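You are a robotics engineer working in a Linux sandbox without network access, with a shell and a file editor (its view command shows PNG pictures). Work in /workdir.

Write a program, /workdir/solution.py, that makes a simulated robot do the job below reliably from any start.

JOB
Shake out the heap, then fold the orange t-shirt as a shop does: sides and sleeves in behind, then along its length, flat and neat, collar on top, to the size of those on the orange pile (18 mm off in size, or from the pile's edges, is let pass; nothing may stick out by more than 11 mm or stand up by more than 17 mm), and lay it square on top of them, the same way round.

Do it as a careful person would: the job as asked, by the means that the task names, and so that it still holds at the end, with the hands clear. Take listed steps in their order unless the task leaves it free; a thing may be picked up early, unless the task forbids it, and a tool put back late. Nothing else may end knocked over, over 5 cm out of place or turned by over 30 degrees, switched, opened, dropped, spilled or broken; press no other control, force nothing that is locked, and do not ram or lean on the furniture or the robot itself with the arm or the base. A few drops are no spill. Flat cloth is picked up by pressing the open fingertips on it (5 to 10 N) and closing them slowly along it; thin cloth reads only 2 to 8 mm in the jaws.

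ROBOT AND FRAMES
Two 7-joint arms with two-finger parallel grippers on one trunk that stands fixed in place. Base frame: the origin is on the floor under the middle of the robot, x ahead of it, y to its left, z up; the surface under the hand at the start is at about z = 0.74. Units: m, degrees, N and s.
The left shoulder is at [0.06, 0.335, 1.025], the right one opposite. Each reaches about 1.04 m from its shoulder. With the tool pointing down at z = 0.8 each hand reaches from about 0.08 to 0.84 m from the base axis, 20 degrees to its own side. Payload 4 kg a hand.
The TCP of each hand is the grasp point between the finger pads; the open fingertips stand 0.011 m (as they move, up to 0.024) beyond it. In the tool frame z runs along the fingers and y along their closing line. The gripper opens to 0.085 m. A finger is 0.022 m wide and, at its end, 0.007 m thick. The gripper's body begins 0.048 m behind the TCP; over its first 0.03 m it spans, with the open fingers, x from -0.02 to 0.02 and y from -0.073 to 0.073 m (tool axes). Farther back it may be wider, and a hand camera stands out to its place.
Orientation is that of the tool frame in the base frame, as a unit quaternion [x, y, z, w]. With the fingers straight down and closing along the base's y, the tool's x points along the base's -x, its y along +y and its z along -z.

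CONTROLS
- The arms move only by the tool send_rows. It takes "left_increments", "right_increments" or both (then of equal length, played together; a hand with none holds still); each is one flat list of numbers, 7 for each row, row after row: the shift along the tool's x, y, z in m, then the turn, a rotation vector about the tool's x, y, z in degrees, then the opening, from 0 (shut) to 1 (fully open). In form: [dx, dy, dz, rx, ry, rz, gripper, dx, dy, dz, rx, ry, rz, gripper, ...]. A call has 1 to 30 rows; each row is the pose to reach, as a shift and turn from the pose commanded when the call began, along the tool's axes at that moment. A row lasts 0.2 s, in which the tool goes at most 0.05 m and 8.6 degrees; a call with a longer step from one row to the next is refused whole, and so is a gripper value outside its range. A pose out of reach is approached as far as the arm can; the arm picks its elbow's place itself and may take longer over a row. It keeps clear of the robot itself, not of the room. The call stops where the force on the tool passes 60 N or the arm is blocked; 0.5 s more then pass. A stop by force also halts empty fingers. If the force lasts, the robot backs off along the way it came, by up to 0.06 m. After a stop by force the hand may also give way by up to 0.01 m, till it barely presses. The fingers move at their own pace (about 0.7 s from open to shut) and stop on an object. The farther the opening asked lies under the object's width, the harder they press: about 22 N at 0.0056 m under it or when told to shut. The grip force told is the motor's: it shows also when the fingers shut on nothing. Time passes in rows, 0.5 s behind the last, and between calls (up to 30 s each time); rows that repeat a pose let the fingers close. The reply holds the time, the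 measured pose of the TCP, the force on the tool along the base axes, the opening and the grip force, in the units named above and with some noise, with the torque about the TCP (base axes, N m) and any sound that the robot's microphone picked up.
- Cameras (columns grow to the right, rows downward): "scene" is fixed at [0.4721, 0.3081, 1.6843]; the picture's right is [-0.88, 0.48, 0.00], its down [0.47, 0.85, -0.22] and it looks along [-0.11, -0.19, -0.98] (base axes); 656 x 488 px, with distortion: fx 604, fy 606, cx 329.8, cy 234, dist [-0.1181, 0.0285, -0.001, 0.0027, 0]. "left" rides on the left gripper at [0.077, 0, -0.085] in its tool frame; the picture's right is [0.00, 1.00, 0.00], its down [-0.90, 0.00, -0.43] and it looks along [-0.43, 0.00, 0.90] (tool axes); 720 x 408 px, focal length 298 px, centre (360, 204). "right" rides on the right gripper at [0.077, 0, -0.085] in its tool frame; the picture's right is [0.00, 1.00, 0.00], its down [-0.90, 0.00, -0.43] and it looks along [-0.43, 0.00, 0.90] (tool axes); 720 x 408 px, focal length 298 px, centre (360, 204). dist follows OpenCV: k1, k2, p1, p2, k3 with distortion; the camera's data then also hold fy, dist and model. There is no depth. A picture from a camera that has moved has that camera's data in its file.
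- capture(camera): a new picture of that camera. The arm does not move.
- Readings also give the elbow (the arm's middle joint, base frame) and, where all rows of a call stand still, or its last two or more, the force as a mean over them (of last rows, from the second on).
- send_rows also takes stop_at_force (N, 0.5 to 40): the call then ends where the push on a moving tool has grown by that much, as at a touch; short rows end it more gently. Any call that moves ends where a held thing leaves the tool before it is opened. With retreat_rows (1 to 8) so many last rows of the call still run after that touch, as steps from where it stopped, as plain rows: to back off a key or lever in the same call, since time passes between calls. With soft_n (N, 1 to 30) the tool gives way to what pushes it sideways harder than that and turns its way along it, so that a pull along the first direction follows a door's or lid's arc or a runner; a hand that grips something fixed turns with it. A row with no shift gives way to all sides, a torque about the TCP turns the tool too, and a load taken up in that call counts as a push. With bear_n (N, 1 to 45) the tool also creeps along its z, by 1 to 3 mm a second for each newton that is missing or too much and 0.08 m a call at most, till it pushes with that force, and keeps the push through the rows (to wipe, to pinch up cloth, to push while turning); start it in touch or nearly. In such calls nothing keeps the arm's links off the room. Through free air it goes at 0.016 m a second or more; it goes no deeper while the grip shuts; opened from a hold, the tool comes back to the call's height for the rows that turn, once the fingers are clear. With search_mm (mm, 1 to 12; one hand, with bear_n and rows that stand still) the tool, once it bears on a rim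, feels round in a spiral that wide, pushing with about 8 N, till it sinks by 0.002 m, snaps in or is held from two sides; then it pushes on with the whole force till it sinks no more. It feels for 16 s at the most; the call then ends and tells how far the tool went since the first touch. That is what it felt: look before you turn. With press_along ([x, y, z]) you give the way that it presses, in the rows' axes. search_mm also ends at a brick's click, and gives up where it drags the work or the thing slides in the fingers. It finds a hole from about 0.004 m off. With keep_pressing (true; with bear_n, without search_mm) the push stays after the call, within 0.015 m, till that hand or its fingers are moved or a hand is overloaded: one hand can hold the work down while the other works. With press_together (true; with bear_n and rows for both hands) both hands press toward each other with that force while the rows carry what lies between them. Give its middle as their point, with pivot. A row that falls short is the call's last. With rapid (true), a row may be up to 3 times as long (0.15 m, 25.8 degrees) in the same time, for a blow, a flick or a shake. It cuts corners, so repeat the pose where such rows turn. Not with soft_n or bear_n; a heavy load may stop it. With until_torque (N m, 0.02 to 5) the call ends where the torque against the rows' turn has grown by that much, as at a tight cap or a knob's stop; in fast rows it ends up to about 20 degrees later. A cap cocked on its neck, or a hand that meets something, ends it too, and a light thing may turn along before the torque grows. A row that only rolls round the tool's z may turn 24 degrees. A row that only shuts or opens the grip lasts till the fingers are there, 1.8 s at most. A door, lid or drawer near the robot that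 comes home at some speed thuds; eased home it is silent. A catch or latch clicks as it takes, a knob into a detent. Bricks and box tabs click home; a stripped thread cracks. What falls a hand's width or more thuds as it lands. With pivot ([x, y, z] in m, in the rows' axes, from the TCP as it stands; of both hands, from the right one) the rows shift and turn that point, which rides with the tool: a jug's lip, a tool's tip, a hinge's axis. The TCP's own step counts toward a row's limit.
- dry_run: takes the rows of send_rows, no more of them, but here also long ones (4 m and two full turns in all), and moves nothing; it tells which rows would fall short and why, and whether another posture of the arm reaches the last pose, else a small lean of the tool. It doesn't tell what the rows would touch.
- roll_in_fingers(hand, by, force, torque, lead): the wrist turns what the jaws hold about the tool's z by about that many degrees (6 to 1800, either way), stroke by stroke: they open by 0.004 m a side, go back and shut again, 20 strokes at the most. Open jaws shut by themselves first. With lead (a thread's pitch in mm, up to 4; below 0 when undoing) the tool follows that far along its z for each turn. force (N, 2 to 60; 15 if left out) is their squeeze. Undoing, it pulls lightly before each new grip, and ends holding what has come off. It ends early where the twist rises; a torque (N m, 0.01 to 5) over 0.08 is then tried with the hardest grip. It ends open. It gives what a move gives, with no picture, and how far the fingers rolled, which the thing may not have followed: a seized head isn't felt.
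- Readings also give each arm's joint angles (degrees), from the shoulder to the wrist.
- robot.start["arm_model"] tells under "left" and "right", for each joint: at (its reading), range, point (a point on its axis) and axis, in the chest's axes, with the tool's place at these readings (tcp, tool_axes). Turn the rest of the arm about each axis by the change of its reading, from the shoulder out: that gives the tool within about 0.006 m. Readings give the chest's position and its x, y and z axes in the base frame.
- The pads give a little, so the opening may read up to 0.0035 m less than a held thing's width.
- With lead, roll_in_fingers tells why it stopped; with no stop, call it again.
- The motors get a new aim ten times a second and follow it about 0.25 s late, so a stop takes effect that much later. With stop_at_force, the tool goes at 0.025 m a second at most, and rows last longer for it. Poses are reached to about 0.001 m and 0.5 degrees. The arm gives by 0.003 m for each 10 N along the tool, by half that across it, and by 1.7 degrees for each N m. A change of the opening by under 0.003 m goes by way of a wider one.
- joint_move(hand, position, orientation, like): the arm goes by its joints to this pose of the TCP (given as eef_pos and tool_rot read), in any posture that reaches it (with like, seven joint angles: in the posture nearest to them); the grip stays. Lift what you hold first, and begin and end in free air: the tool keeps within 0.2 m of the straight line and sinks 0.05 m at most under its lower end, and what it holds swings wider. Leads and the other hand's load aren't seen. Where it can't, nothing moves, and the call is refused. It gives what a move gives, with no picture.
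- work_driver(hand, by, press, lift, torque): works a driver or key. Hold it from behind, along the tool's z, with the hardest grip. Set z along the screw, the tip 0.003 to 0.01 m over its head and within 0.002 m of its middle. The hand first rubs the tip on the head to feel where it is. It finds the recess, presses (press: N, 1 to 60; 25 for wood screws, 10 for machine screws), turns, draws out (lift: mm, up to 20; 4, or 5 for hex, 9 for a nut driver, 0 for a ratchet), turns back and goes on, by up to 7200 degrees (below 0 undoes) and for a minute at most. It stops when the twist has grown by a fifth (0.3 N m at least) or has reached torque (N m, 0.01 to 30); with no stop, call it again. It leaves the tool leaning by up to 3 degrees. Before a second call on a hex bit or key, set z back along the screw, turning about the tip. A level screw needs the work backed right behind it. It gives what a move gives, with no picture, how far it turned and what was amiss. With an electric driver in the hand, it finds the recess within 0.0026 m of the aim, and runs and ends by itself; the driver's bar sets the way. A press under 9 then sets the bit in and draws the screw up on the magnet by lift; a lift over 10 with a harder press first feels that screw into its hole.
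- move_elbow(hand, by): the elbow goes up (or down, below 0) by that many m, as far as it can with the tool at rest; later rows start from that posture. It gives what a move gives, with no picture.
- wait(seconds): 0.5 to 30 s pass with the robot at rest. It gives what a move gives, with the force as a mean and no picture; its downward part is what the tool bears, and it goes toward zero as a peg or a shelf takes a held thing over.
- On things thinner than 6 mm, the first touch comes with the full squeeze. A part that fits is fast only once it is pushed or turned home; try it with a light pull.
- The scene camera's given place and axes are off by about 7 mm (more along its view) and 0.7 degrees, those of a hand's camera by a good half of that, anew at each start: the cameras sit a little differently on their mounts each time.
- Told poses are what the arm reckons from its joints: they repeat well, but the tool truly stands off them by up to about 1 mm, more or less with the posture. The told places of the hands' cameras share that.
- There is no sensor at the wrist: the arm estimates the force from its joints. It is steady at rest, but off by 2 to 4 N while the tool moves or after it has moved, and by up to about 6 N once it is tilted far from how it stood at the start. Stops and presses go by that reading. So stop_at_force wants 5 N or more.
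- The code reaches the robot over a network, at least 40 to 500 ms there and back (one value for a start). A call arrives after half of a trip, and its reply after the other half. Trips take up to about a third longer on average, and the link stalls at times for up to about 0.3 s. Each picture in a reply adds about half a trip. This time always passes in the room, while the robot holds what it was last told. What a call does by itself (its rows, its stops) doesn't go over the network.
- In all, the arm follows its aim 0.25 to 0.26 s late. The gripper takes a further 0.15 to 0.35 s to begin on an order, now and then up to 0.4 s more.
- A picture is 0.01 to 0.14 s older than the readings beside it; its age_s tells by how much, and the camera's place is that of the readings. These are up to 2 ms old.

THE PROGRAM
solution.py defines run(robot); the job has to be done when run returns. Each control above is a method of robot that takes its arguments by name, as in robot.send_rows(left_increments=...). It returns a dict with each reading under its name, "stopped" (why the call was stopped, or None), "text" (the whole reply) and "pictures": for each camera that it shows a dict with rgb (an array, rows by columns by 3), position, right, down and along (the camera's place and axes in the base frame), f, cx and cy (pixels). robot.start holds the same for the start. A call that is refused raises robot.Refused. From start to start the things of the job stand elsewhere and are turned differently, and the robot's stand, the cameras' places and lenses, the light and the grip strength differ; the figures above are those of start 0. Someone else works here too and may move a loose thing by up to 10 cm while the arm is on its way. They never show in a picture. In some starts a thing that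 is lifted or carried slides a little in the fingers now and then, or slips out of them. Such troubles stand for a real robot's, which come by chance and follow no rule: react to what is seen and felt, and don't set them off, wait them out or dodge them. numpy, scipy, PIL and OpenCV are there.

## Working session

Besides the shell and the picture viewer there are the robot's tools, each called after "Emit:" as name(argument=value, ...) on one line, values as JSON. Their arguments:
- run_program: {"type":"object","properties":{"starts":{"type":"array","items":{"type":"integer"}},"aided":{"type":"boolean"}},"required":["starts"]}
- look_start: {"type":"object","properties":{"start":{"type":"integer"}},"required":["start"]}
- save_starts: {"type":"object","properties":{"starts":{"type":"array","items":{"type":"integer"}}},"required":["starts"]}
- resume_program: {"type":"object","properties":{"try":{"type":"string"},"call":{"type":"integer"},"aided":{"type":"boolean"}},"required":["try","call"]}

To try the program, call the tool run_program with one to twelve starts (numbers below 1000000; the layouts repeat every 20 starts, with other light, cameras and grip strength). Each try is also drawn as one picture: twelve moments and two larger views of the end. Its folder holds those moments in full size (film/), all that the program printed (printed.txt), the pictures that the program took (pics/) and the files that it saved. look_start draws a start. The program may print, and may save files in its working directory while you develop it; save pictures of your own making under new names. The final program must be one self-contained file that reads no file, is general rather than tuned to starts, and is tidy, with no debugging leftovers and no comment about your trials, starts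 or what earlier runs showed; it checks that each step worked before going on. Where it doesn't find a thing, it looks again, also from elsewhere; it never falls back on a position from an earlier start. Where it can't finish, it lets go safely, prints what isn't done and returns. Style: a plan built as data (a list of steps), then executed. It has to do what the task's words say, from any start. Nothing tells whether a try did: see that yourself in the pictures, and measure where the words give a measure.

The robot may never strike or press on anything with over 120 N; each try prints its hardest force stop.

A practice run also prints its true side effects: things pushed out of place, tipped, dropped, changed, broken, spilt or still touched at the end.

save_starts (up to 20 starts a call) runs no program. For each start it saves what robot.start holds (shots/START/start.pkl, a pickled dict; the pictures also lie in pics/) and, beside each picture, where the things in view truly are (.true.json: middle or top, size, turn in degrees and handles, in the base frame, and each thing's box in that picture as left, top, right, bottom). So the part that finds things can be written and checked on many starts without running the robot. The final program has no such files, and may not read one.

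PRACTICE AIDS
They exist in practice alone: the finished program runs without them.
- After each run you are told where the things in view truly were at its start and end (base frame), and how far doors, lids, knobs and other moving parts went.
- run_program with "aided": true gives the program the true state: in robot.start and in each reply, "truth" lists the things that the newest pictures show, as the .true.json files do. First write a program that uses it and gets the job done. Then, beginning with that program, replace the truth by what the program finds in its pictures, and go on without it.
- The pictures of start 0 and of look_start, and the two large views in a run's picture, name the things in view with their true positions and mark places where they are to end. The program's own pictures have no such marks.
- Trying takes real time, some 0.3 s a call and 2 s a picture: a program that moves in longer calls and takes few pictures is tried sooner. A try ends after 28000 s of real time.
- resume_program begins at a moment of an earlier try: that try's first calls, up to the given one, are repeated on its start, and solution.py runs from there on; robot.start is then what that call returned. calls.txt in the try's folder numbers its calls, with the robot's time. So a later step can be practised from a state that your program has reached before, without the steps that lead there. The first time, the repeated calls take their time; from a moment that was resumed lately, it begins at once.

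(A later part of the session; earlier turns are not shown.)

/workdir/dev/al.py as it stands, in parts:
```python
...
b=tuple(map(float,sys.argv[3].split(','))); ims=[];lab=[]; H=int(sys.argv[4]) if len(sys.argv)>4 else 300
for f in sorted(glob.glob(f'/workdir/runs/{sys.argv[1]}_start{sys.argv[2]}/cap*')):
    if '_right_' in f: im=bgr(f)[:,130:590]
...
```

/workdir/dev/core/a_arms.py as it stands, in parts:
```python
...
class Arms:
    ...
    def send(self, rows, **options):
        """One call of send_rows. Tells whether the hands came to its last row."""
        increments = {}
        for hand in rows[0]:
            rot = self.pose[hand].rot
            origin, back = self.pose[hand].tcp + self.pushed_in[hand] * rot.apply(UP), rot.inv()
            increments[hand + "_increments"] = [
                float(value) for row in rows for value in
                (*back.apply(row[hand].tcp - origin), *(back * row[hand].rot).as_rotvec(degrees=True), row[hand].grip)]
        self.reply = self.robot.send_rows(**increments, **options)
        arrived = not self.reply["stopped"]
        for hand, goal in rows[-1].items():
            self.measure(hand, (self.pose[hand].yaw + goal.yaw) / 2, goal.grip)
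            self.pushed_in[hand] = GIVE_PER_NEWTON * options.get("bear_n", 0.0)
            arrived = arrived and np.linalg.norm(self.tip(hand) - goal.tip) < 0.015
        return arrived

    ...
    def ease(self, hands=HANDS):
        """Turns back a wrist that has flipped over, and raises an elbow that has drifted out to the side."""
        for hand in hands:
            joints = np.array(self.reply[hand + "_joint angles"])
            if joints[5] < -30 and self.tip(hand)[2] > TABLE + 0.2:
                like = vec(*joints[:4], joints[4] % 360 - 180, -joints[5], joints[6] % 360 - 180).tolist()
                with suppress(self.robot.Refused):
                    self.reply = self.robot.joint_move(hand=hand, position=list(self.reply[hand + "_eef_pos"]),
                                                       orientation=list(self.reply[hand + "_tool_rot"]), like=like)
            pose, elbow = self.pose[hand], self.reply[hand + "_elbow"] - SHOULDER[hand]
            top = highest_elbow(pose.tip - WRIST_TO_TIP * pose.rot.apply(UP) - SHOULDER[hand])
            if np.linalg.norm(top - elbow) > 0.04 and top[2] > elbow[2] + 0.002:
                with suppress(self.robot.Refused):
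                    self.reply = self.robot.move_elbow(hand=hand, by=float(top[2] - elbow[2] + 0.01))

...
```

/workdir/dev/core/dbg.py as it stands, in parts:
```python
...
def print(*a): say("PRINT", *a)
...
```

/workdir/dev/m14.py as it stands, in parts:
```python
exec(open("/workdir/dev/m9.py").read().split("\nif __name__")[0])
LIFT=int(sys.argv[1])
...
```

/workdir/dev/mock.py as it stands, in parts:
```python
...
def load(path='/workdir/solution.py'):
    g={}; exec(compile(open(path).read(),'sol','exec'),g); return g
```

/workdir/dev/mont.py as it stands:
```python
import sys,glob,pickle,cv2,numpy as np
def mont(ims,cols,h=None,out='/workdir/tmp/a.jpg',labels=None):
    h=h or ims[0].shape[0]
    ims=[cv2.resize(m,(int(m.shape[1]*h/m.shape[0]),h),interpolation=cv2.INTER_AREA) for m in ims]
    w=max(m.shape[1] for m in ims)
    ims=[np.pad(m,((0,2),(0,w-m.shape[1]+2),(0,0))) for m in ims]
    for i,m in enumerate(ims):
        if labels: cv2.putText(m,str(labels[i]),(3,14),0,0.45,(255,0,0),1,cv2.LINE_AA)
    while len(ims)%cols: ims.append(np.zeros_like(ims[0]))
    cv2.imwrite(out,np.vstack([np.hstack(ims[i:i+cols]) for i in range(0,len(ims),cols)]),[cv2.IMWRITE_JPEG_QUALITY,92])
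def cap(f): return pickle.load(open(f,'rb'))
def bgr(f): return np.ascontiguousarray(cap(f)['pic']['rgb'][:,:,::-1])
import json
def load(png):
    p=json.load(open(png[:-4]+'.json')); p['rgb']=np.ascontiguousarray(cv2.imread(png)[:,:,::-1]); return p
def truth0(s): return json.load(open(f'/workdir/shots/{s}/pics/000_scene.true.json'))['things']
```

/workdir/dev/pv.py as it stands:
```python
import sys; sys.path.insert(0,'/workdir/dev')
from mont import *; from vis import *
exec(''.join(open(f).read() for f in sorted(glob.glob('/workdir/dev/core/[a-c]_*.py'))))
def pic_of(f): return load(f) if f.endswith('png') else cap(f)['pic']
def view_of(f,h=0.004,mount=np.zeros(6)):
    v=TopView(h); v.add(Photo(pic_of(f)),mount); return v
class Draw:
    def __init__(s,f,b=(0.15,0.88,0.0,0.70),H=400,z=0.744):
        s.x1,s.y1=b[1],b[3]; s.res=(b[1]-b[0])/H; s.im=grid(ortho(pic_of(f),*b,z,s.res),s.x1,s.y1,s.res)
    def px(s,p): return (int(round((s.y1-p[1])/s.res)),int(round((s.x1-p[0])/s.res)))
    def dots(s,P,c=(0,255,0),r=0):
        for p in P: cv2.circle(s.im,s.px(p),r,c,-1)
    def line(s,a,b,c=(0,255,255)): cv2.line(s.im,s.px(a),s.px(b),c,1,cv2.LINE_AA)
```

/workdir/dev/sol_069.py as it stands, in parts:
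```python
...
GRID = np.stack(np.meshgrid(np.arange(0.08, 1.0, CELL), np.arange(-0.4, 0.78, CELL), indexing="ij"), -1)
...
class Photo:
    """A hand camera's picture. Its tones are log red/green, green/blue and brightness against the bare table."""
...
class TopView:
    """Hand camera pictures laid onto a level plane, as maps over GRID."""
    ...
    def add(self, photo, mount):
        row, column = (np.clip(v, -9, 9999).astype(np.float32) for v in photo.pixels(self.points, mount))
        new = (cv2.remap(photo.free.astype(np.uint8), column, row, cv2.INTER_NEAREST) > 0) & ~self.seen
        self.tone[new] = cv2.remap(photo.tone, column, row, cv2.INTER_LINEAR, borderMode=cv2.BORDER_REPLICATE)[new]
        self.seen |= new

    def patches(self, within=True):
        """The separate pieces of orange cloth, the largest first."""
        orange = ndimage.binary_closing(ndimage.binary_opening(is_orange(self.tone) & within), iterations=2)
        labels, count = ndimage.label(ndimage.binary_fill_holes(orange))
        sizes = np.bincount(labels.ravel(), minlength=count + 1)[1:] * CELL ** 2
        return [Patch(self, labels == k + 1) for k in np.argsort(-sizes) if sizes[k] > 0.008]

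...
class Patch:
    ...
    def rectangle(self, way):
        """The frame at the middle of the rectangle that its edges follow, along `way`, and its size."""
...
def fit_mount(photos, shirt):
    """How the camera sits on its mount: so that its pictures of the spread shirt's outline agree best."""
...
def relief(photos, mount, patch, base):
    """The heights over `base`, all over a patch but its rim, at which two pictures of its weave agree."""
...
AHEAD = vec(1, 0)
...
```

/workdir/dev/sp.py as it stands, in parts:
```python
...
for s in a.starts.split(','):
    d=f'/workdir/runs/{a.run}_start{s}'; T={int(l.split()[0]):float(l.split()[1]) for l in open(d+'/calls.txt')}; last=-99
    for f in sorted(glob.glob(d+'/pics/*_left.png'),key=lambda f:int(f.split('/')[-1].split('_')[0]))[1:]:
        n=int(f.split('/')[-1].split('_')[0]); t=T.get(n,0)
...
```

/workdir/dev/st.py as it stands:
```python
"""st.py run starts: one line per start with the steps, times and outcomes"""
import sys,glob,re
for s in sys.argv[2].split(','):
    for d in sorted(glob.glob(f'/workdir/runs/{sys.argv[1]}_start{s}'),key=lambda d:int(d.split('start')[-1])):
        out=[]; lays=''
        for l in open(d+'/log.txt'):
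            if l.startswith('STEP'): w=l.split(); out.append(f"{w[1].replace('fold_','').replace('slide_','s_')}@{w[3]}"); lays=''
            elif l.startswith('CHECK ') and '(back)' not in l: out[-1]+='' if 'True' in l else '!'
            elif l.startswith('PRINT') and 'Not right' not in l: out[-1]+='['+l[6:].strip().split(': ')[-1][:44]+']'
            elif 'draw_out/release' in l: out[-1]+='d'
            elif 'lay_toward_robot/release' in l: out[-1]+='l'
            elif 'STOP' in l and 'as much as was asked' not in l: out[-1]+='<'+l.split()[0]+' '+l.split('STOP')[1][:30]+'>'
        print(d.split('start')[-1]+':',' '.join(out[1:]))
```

View /workdir/runs/069_start136/film.png

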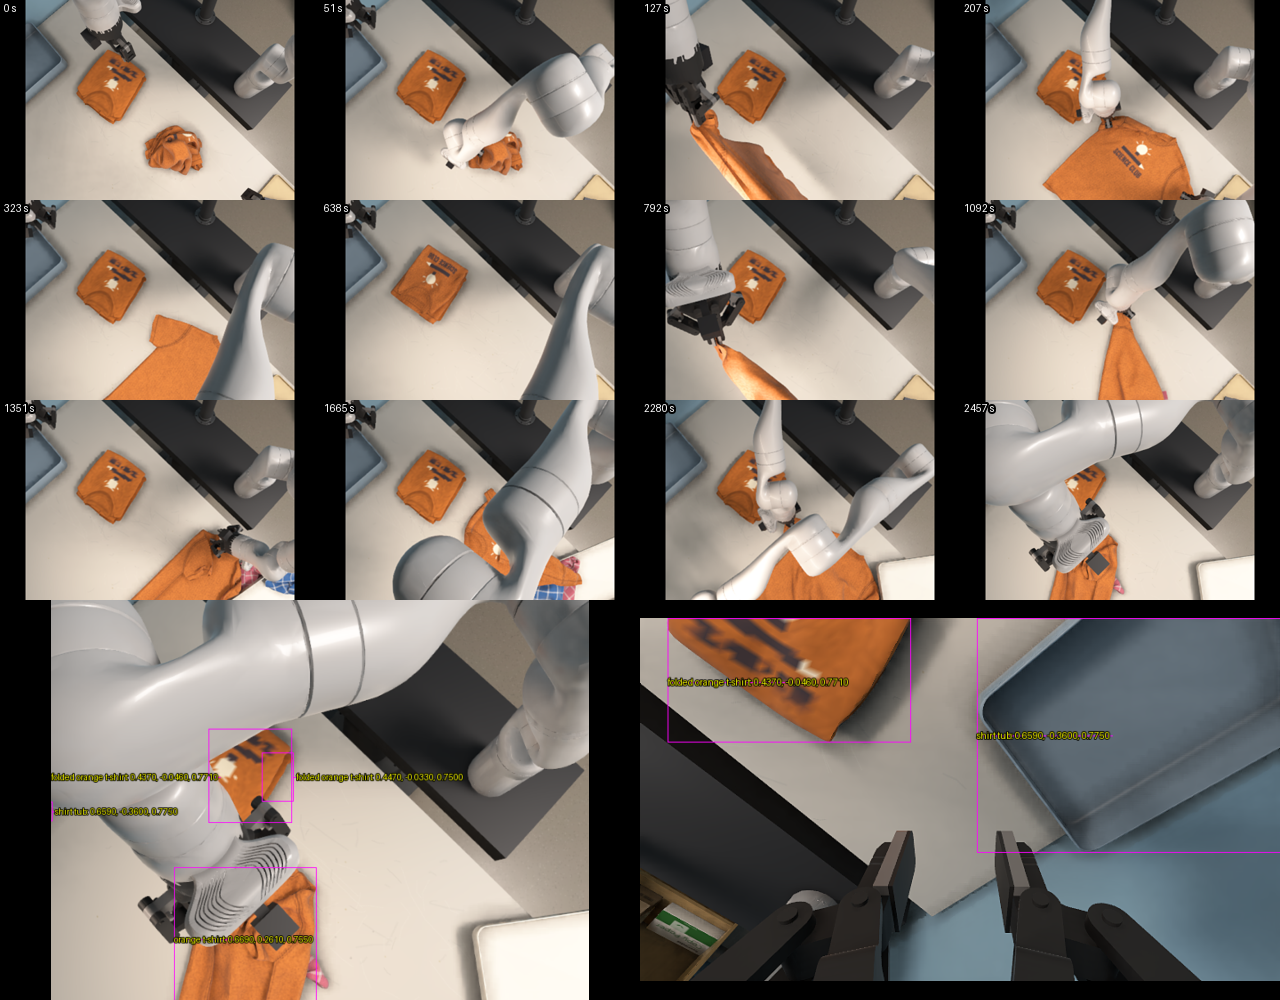

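```bash
cd /workdir/dev; cat > tl.py <<'E'
"""tl.py run start t0 t1 [cols] [H]: an unaided try's pictures between two times"""
import sys,glob,cv2,numpy as np; sys.path.insert(0,'/workdir/dev')
from mont import *
d=f'/workdir/runs/{sys.argv[1]}_start{sys.argv[2]}'; t0,t1=map(float,sys.argv[3:5])
calls=[(int(l.split()[0]),float(l.split()[1])) for l in open(d+'/calls.txt') if 'capture' in l]
pics=sorted(glob.glob(d+'/pics/*_left.png'),key=lambda f:int(f.split('/')[-1].split('_')[0]))[1:]
sel=[(c,t,f) for (c,t),f in zip(calls,pics) if t0<=t<=t1]
cols=int(sys.argv[5]) if len(sys.argv)>5 else 4; H=int(sys.argv[6]) if len(sys.argv)>6 else 200
if len(sys.argv)>7: sel=sel[::int(sys.argv[7])]
ims=[]
for c,t,f in sel:
    im=cv2.imread(f); im=cv2.resize(im,(int(720*H/408),H),interpolation=cv2.INTER_AREA); cv2.putText(im,f"#{c} {t:.0f}s {f.split('/')[-1][:4]}",(3,14),0,.45,(255,0,0),1); ims.append(im)
while len(ims)%cols: ims.append(np.zeros_like(ims[0]))
cv2.imwrite('/workdir/tmp/a.jpg',np.vstack([np.hstack(ims[i:i+cols]) for i in range(0,len(ims),cols)]),[1,85]); print(len(sel))
E
python3 tl.py 069 136 520 720 4 220
```

```text
29
```

View /workdir/tmp/a.jpg

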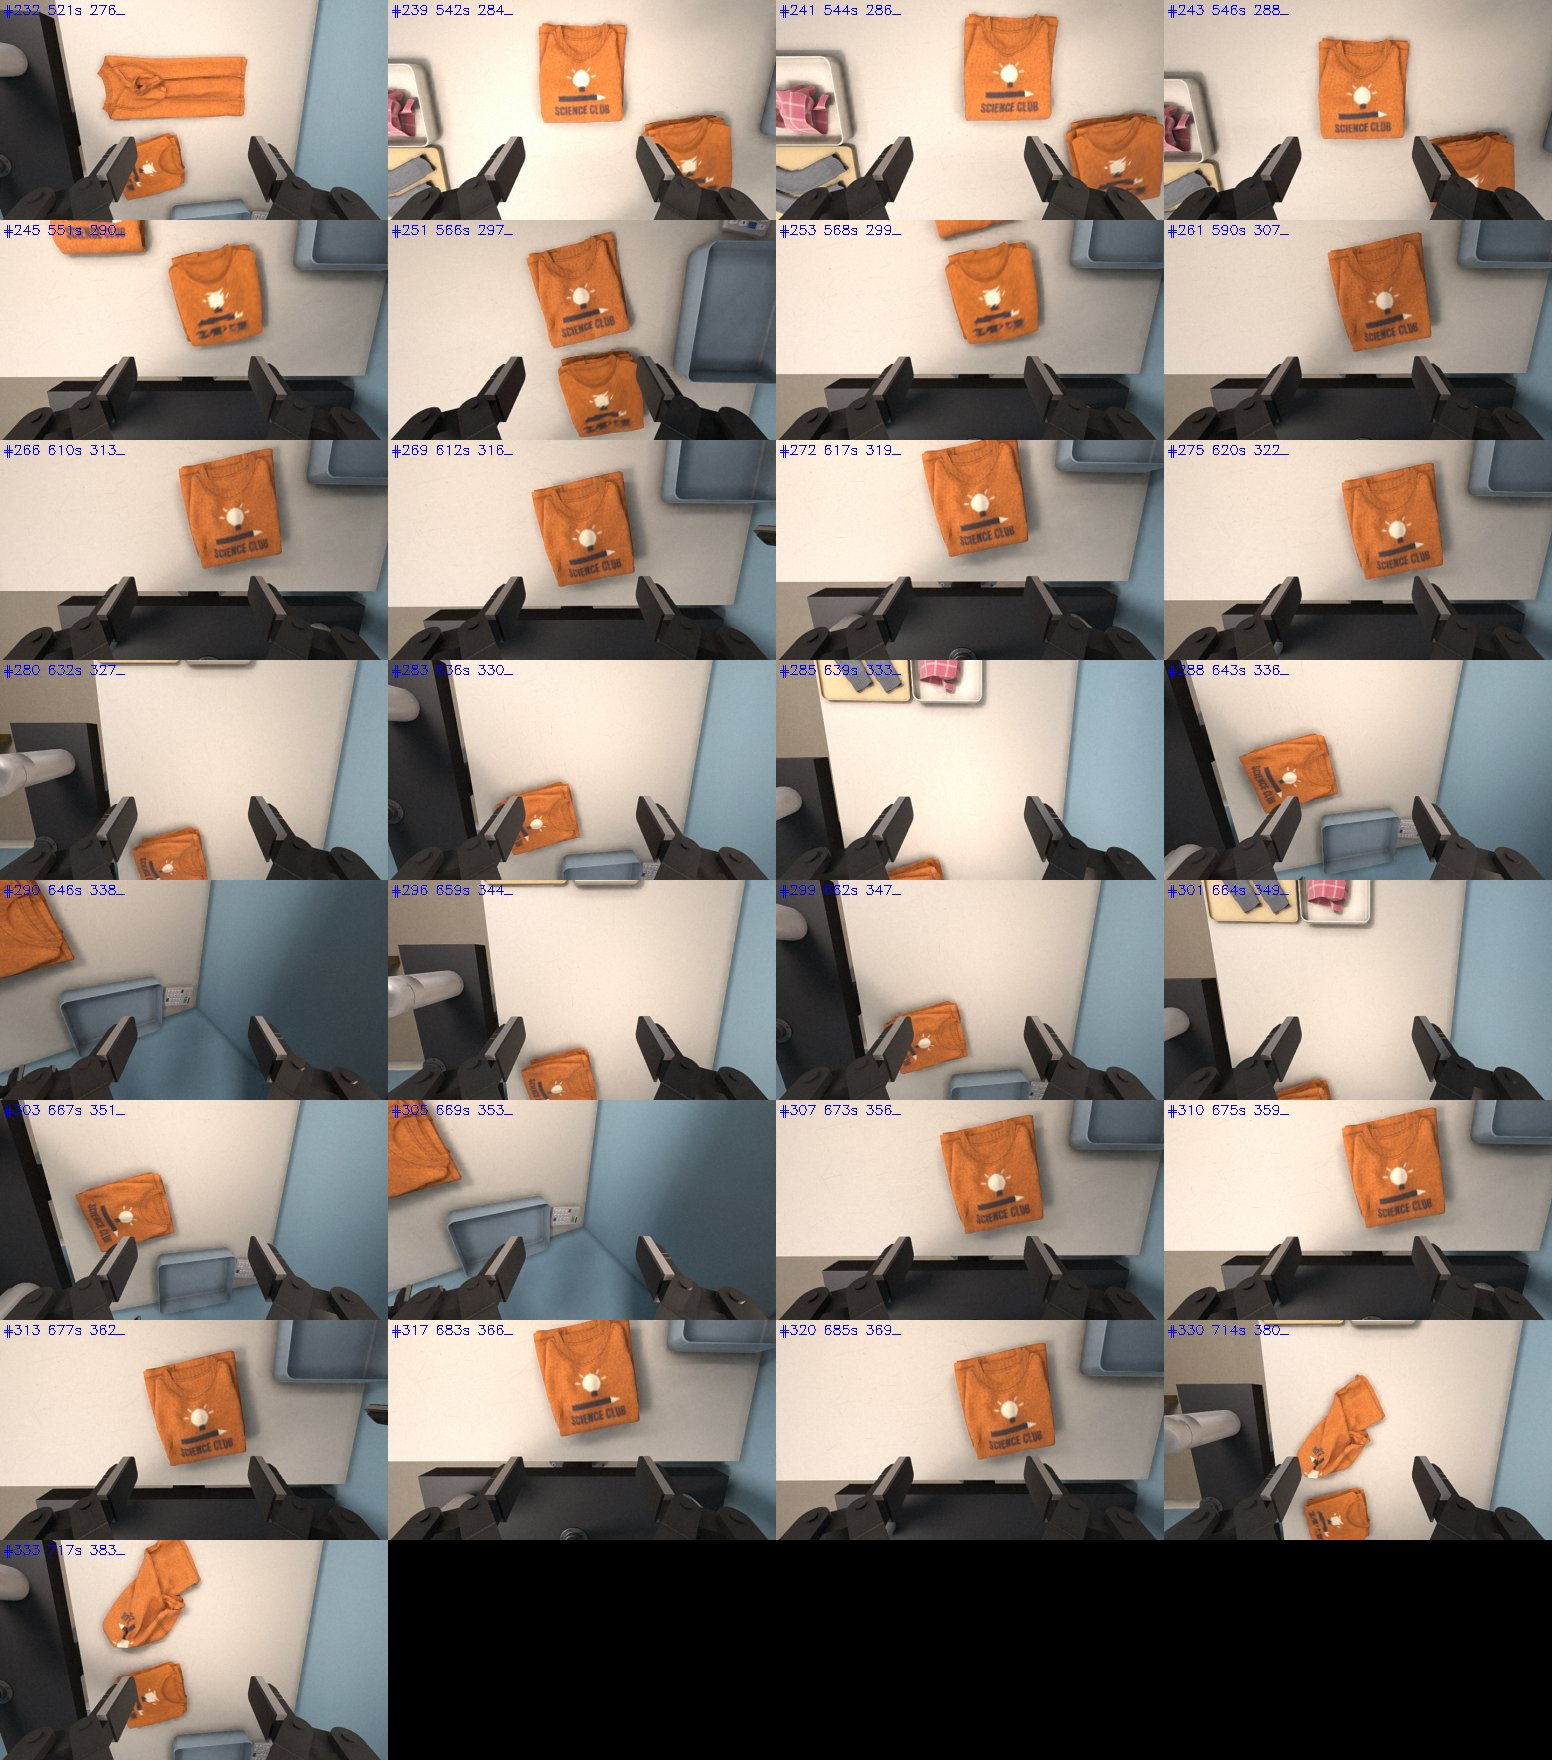

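```bash
cd /workdir/dev; cat > /tmp/h.py <<'E'
import sys,glob; sys.path.insert(0,'/workdir/dev')
from mock import *; from mont import load as lp
g=load('/workdir/dev/sol_069.py'); globals().update({k:v for k,v in g.items() if not k.startswith('__')})
d='/workdir/runs/069_start136/pics/'
P=lambda n: Photo(lp(d+f'{n:03d}_left.png'))
calls=[(int(l.split()[0]),float(l.split()[1])) for l in open(d+'../calls.txt') if 'capture' in l]
pics=sorted(glob.glob(d+'*_left.png'),key=lambda f:int(f.split('/')[-1].split('_')[0]))[1:]
import json
# calibration pictures: the first yaw -270 view
for i,f in enumerate(pics):
    p=lp(f)
    if p['right'][0]<-0.9: break
v=TopView(.004); v.add(Photo(lp(pics[i+1])),np.zeros(6)); sh=v.patches(GRID[...,1]>0.1)[0]
mount=fit_mount([Photo(lp(f)) for f in pics[i-2:i+1]],sh); print(i,mount.round(4))
for first,pairs,plane,base in ((284,[(286,288)],.012,0),(307,[(313,316),(319,322),(359,362),(366,369)],.052,.04)):
    v=TopView(plane); v.add(P(first),mount); pa=v.patches()[0]; print(pa.rectangle(AHEAD)[1])
    for a,b in pairs:
        h=relief([P(a),P(b)],mount,pa,base); print(a,b,np.percentile(h,[10,50,90,99,99.7])*1000)
E
python3 /tmp/h.py; python3 tl.py 069 136 700 1400 7 125 2
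```

```text
13 [ 0.0023  0.001  -0.0009 -0.004  -0.007   0.0025]
[0.23501832 0.20738968]
286 288 [15. 25. 40. 45. 46.]
[0.24071249 0.20915298]
313 316 [13. 24. 34. 41. 43.]
319 322 [12. 24. 34. 42. 42.]
359 362 [12.  24.  33.9 41.  42. ]
366 369 [12. 24. 34. 42. 42.]
22
```

View /workdir/tmp/a.jpg

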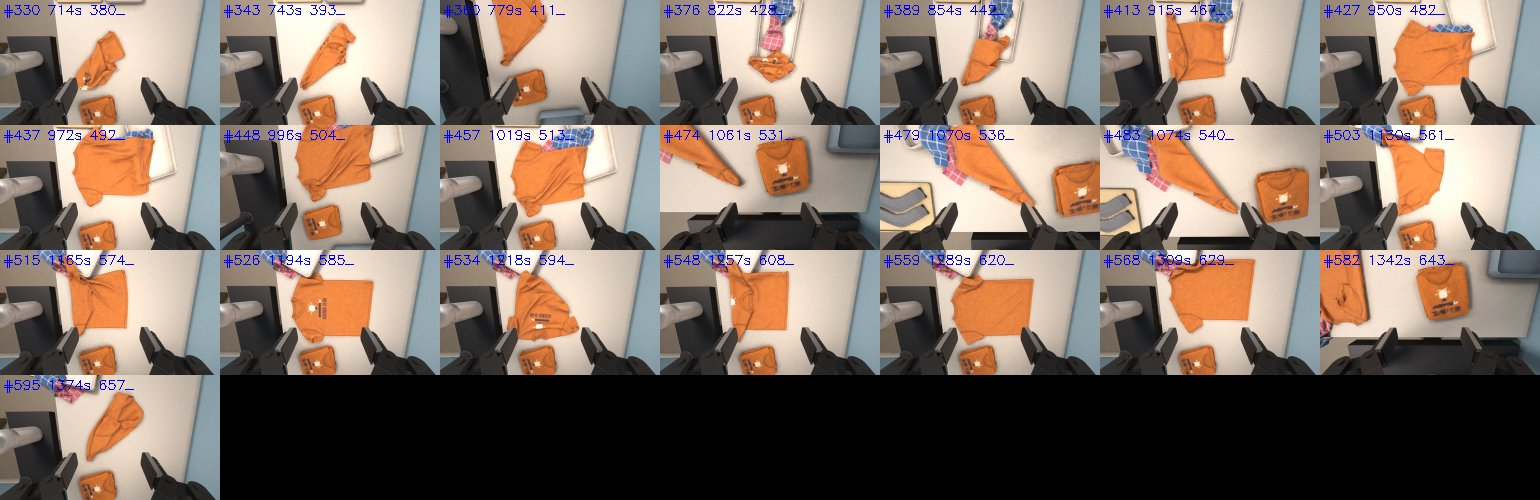

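```bash
cd /workdir/dev; python3 tl.py 069 136 740 826 3 290; sed -n 343,377p ../runs/069_start136/calls.txt | tr '\n' ';' | sed 's/send_rows/r/g; s/move_elbow/e/g'
```

```text
5
343 742.7 s capture;344 744.0 s e;345 745.0 s e;346 749.4 s r;347 752.1 s r;348 755.4 s r;349 757.6 s e;350 760.7 s r;351 761.8 s r;352 763.8 s r;353 769.3 s r;354 771.7 s r;355 773.1 s e;356 774.1 s e;357 777.2 s r;358 777.4 s capture;359 779.2 s r;360 779.4 s capture;361 780.6 s e;362 784.9 s r;363 788.1 s r;364 791.6 s r;365 794.6 s e;366 797.5 s r;367 800.3 s r;368 803.2 s r;369 809.9 s r;370 812.2 s r;371 813.9 s e;372 816.8 s r;373 817.1 s capture;374 818.3 s e;375 821.4 s r;376 821.6 s capture;377 823.7 s e;
```

View /workdir/tmp/a.jpg

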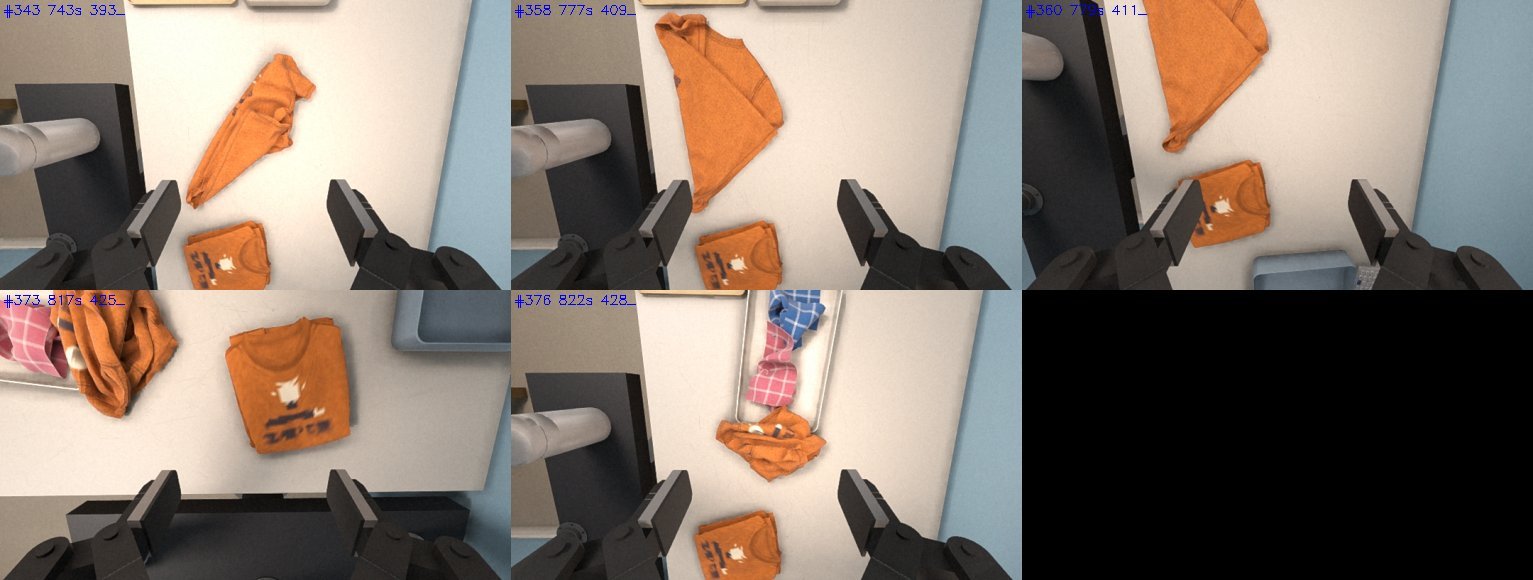

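```bash
cd /workdir/dev; python3 st.py 069 '*' | cut -c1-420; python3 tl.py 069 136 290 525 4 215
```

```text
120: shake_out@8dll lay_flat@52 turn_face_down@64l smooth_right@97 right@109 smooth_left@122 left@150 s_straight@157 length@164 s_behind@176 lay_on_pile@185[The shirt lies folded on the pile.]
121: shake_out@11dl lay_flat@45 turn_face_down@57 smooth_right@57 right@64 smooth_left@72 left@105 s_straight@117 length@125! shake_out@151dlllll lay_flat@225 turn_face_down@237l smooth_right@270 right@277 smooth_left@285 left@298 s_straight@305 length@313 s_behind@325 lay_on_pile@333[The shirt lies folded on the pile.]
122: shake_out@12dl lay_flat@44 turn_face_down@57 smooth_right@57 right@64 smooth_left@72 left@107 s_straight@117 length@125 s_behind@136 lay_on_pile@144[The shirt lies folded on the pile.]
125: shake_out@10dl lay_flat@41 turn_face_down@54 smooth_right@54 right@61 smooth_left@69! smooth_left@120! shake_out@186dll lay_flat@219 turn_face_down@231l smooth_right@266 right@293 smooth_left@305 left@316 s_straight@323 length@331 s_behind@343 lay_on_pile@351[The shirt lies folded on the pile.]
126: shake_out@13dl lay_flat@47 turn_face_down@59 smooth_right@59 right@71 smooth_left@83 left@94 s_straight@101 length@109 s_behind@121 lay_on_pile@129[The shirt lies folded on the pile.]
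127: shake_out@9dl lay_flat@40 turn_face_down@53 smooth_right@53 right@65 smooth_left@78 left@89 s_straight@96 length@104 s_behind@115 lay_on_pile@123[The shirt lies folded on the pile.]
130: shake_out@8d
131: shake_out@9dll lay_flat@54 turn_face_down@67l smooth_right@101 right@108 smooth_left@116 left@130 s_straight@136 length@144 s_behind@156 lay_on_pile@166[The shirt lies folded on the pile.]
134: shake_out@11dll lay_flat@59 turn_face_down@71l smooth_right@104 right@114 smooth_left@126 left@133 s_straight@139 length@146 s_behind@156 lay_on_pile@166[The shirt lies folded on the pile.]
136: shake_out@9d
137: shake_out@8dll lay_flat@51 turn_face_down@63l smooth_right@97 right@129 smooth_left@141 left@152 s_straight@159 length@167 s_behind@178 lay_on_pile@187[The shirt lies folded on the pile.]
139: shake_out@8dll lay_flat@55 turn_face_down@67l smooth_right@100 right@107 smooth_left@115 left@127 s_straight@138 length@146 s_behind@158 lay_on_pile@166[The shirt lies folded on the pile.]
25
```

View /workdir/tmp/a.jpg

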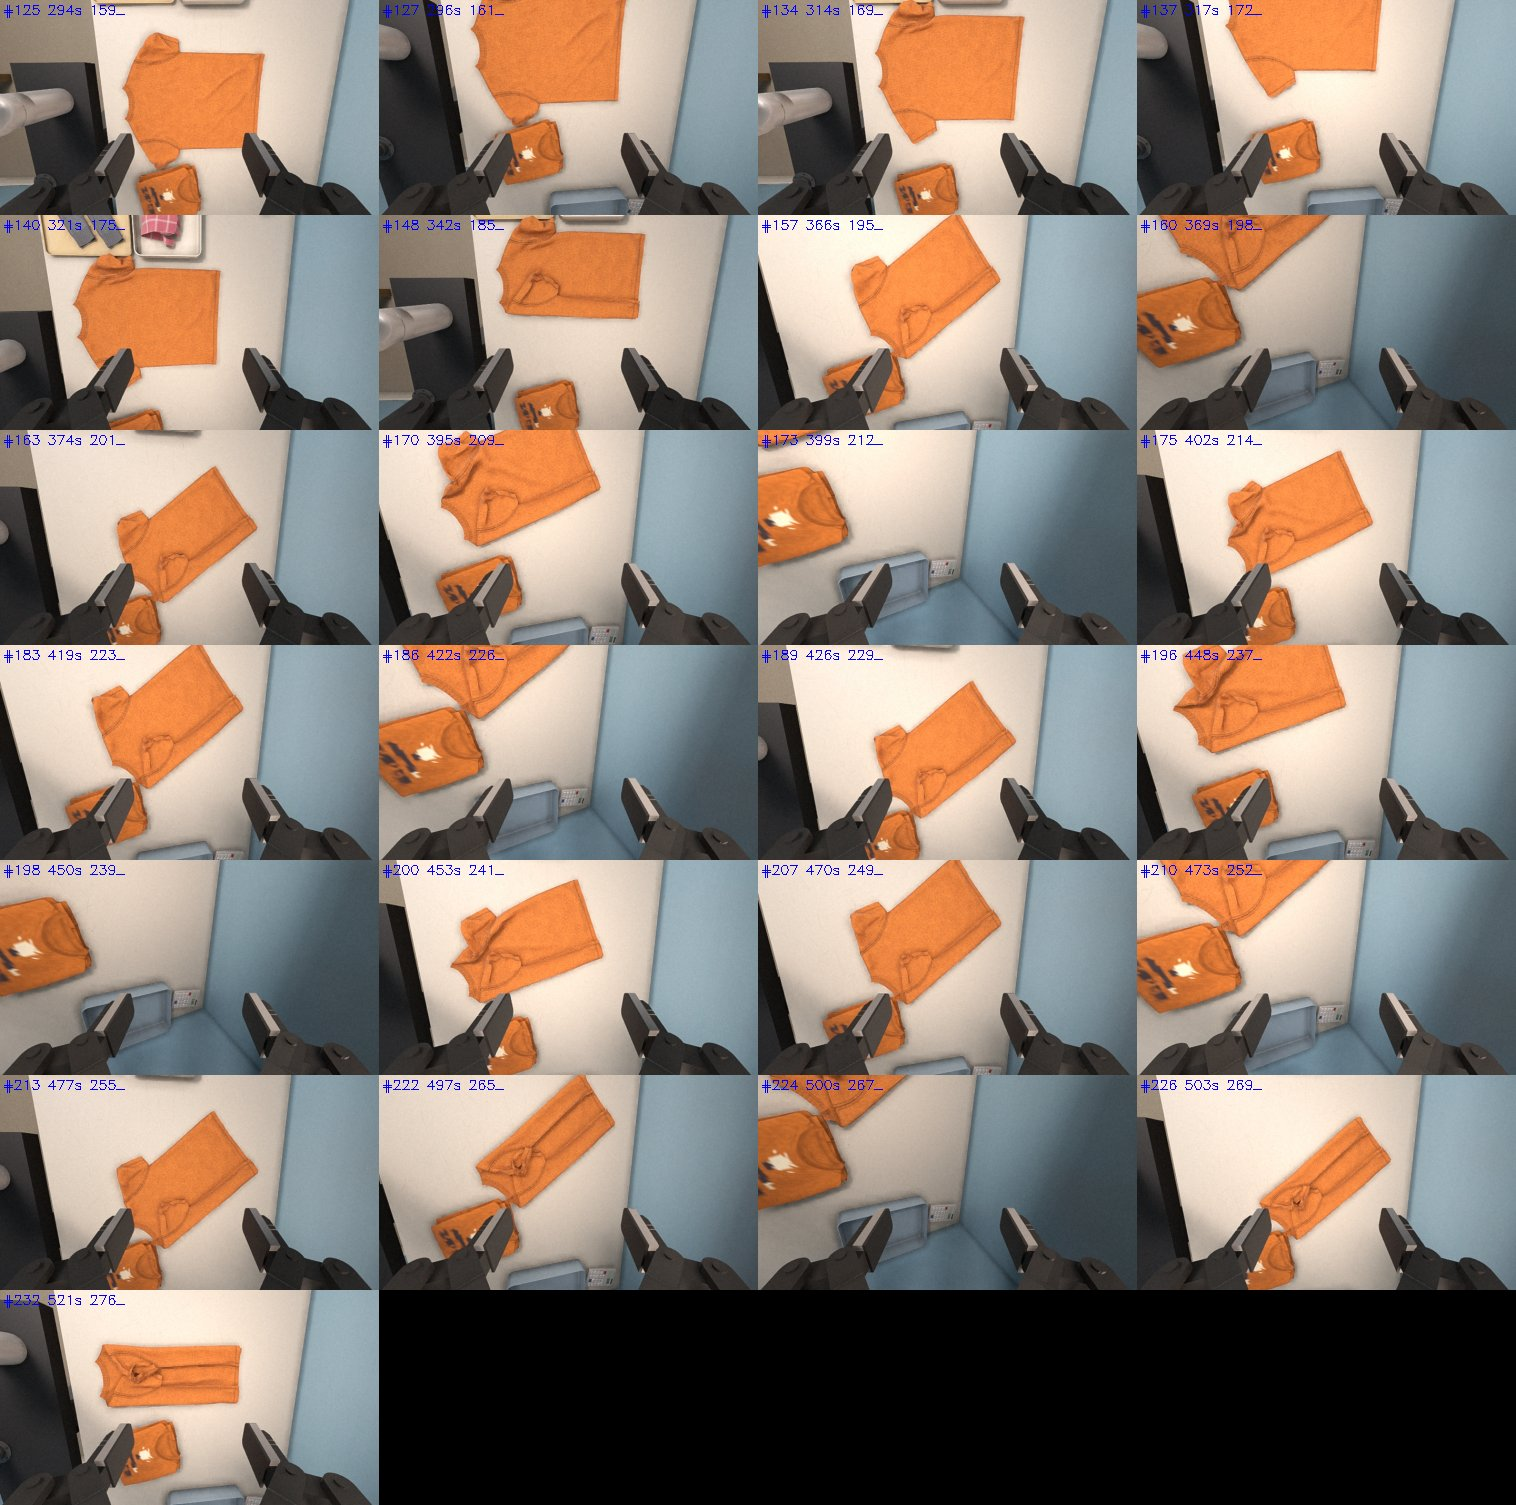

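```bash
cd /workdir/dev; for s in 120 121 122 125 126 127 131 134 137 139; do echo -n "$s: "; grep -E "^M (slide_left|slide_aslant|turn_face_down|fold_right|fold_left)|^M heights" ../runs/069_start$s/log.txt | python3 -c "
import sys,ast
o=[]
for l in sys.stdin:
    w=l.split(' ',2)
    if w[1]=='heights': h=ast.literal_eval(w[2].split(' sure')[0]); o.append(f'up{h[4]-h[1]}'); continue
    D=ast.literal_eval(w[2])
    if 'area' not in D: continue
    a=D['area']; o.append({'turn_face_down':f'| R{a[0]}','slide_left':f'>{a[0]}','fold_right':f'L{a[1]}','slide_aslant':f'>{a[1]}','fold_left':'.'}[w[1]])
print(' '.join(o))"; done
```

```text
120: | R46 >80 L33 >52 >73 . up20 up12
121: | R43 >69 L24 >40 >83 . up32 up34 | R30 >68 L13 >72 . up13 up15
122: | R54 >73 L17 >28 >85 . up20 up14
125: | R40 >68 L25 >31 >39 >5 >12 >0 >11 | R24 >23 >60 L55 >78 . up14 up11
126: | R52 >65 L31 >87 . up16 up9
127: | R50 >66 L33 >88 . up17 up10
131: | R51 >72 L12 >72 . up12 up10
134: | R67 >74 L18 >73 . up13 up14
137: | R42 >40 >60 L41 >67 . up17 up15
139: | R49 >70 L31 >86 . up13 up12
```

```bash
cd /workdir/dev; python3 slv.py -1 069:120 069:121 069:122 069:125 069:126 069:127 069:131 069:134 069:137 069:139; cp ../tmp/a.jpg ../tmp/b.jpg; for s in 120 121 122 125 126 127 131 134 137 139; do echo -n "$s: "; grep -E "^M (fold_right)" ../runs/069_start$s/log.txt | cut -c1-40 | tr '\n' ' '; echo; done; python3 tl.py 069 121 150 330 4 215
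```

```text
120: M fold_right {'o': [790, 423], 'b': 0.0, 
121: M fold_right {'o': [772, 401], 'b': 0.0, M fold_right {'o': [769, 403], 'b': -1.7 
122: M fold_right {'o': [769, 400], 'b': -1.9 
125: M fold_right {'o': [768, 405], 'b': -0.0 M fold_right {'o': [778, 408], 'b': 1.8, 
126: M fold_right {'o': [772, 394], 'b': 0.0, 
127: M fold_right {'o': [772, 412], 'b': -0.0 
131: M fold_right {'o': [770, 417], 'b': -1.2 
134: M fold_right {'o': [840, 390], 'b': 0.0, 
137: M fold_right {'o': [776, 412], 'b': -1.1 
139: M fold_right {'o': [770, 399], 'b': 0.0, 
23
```

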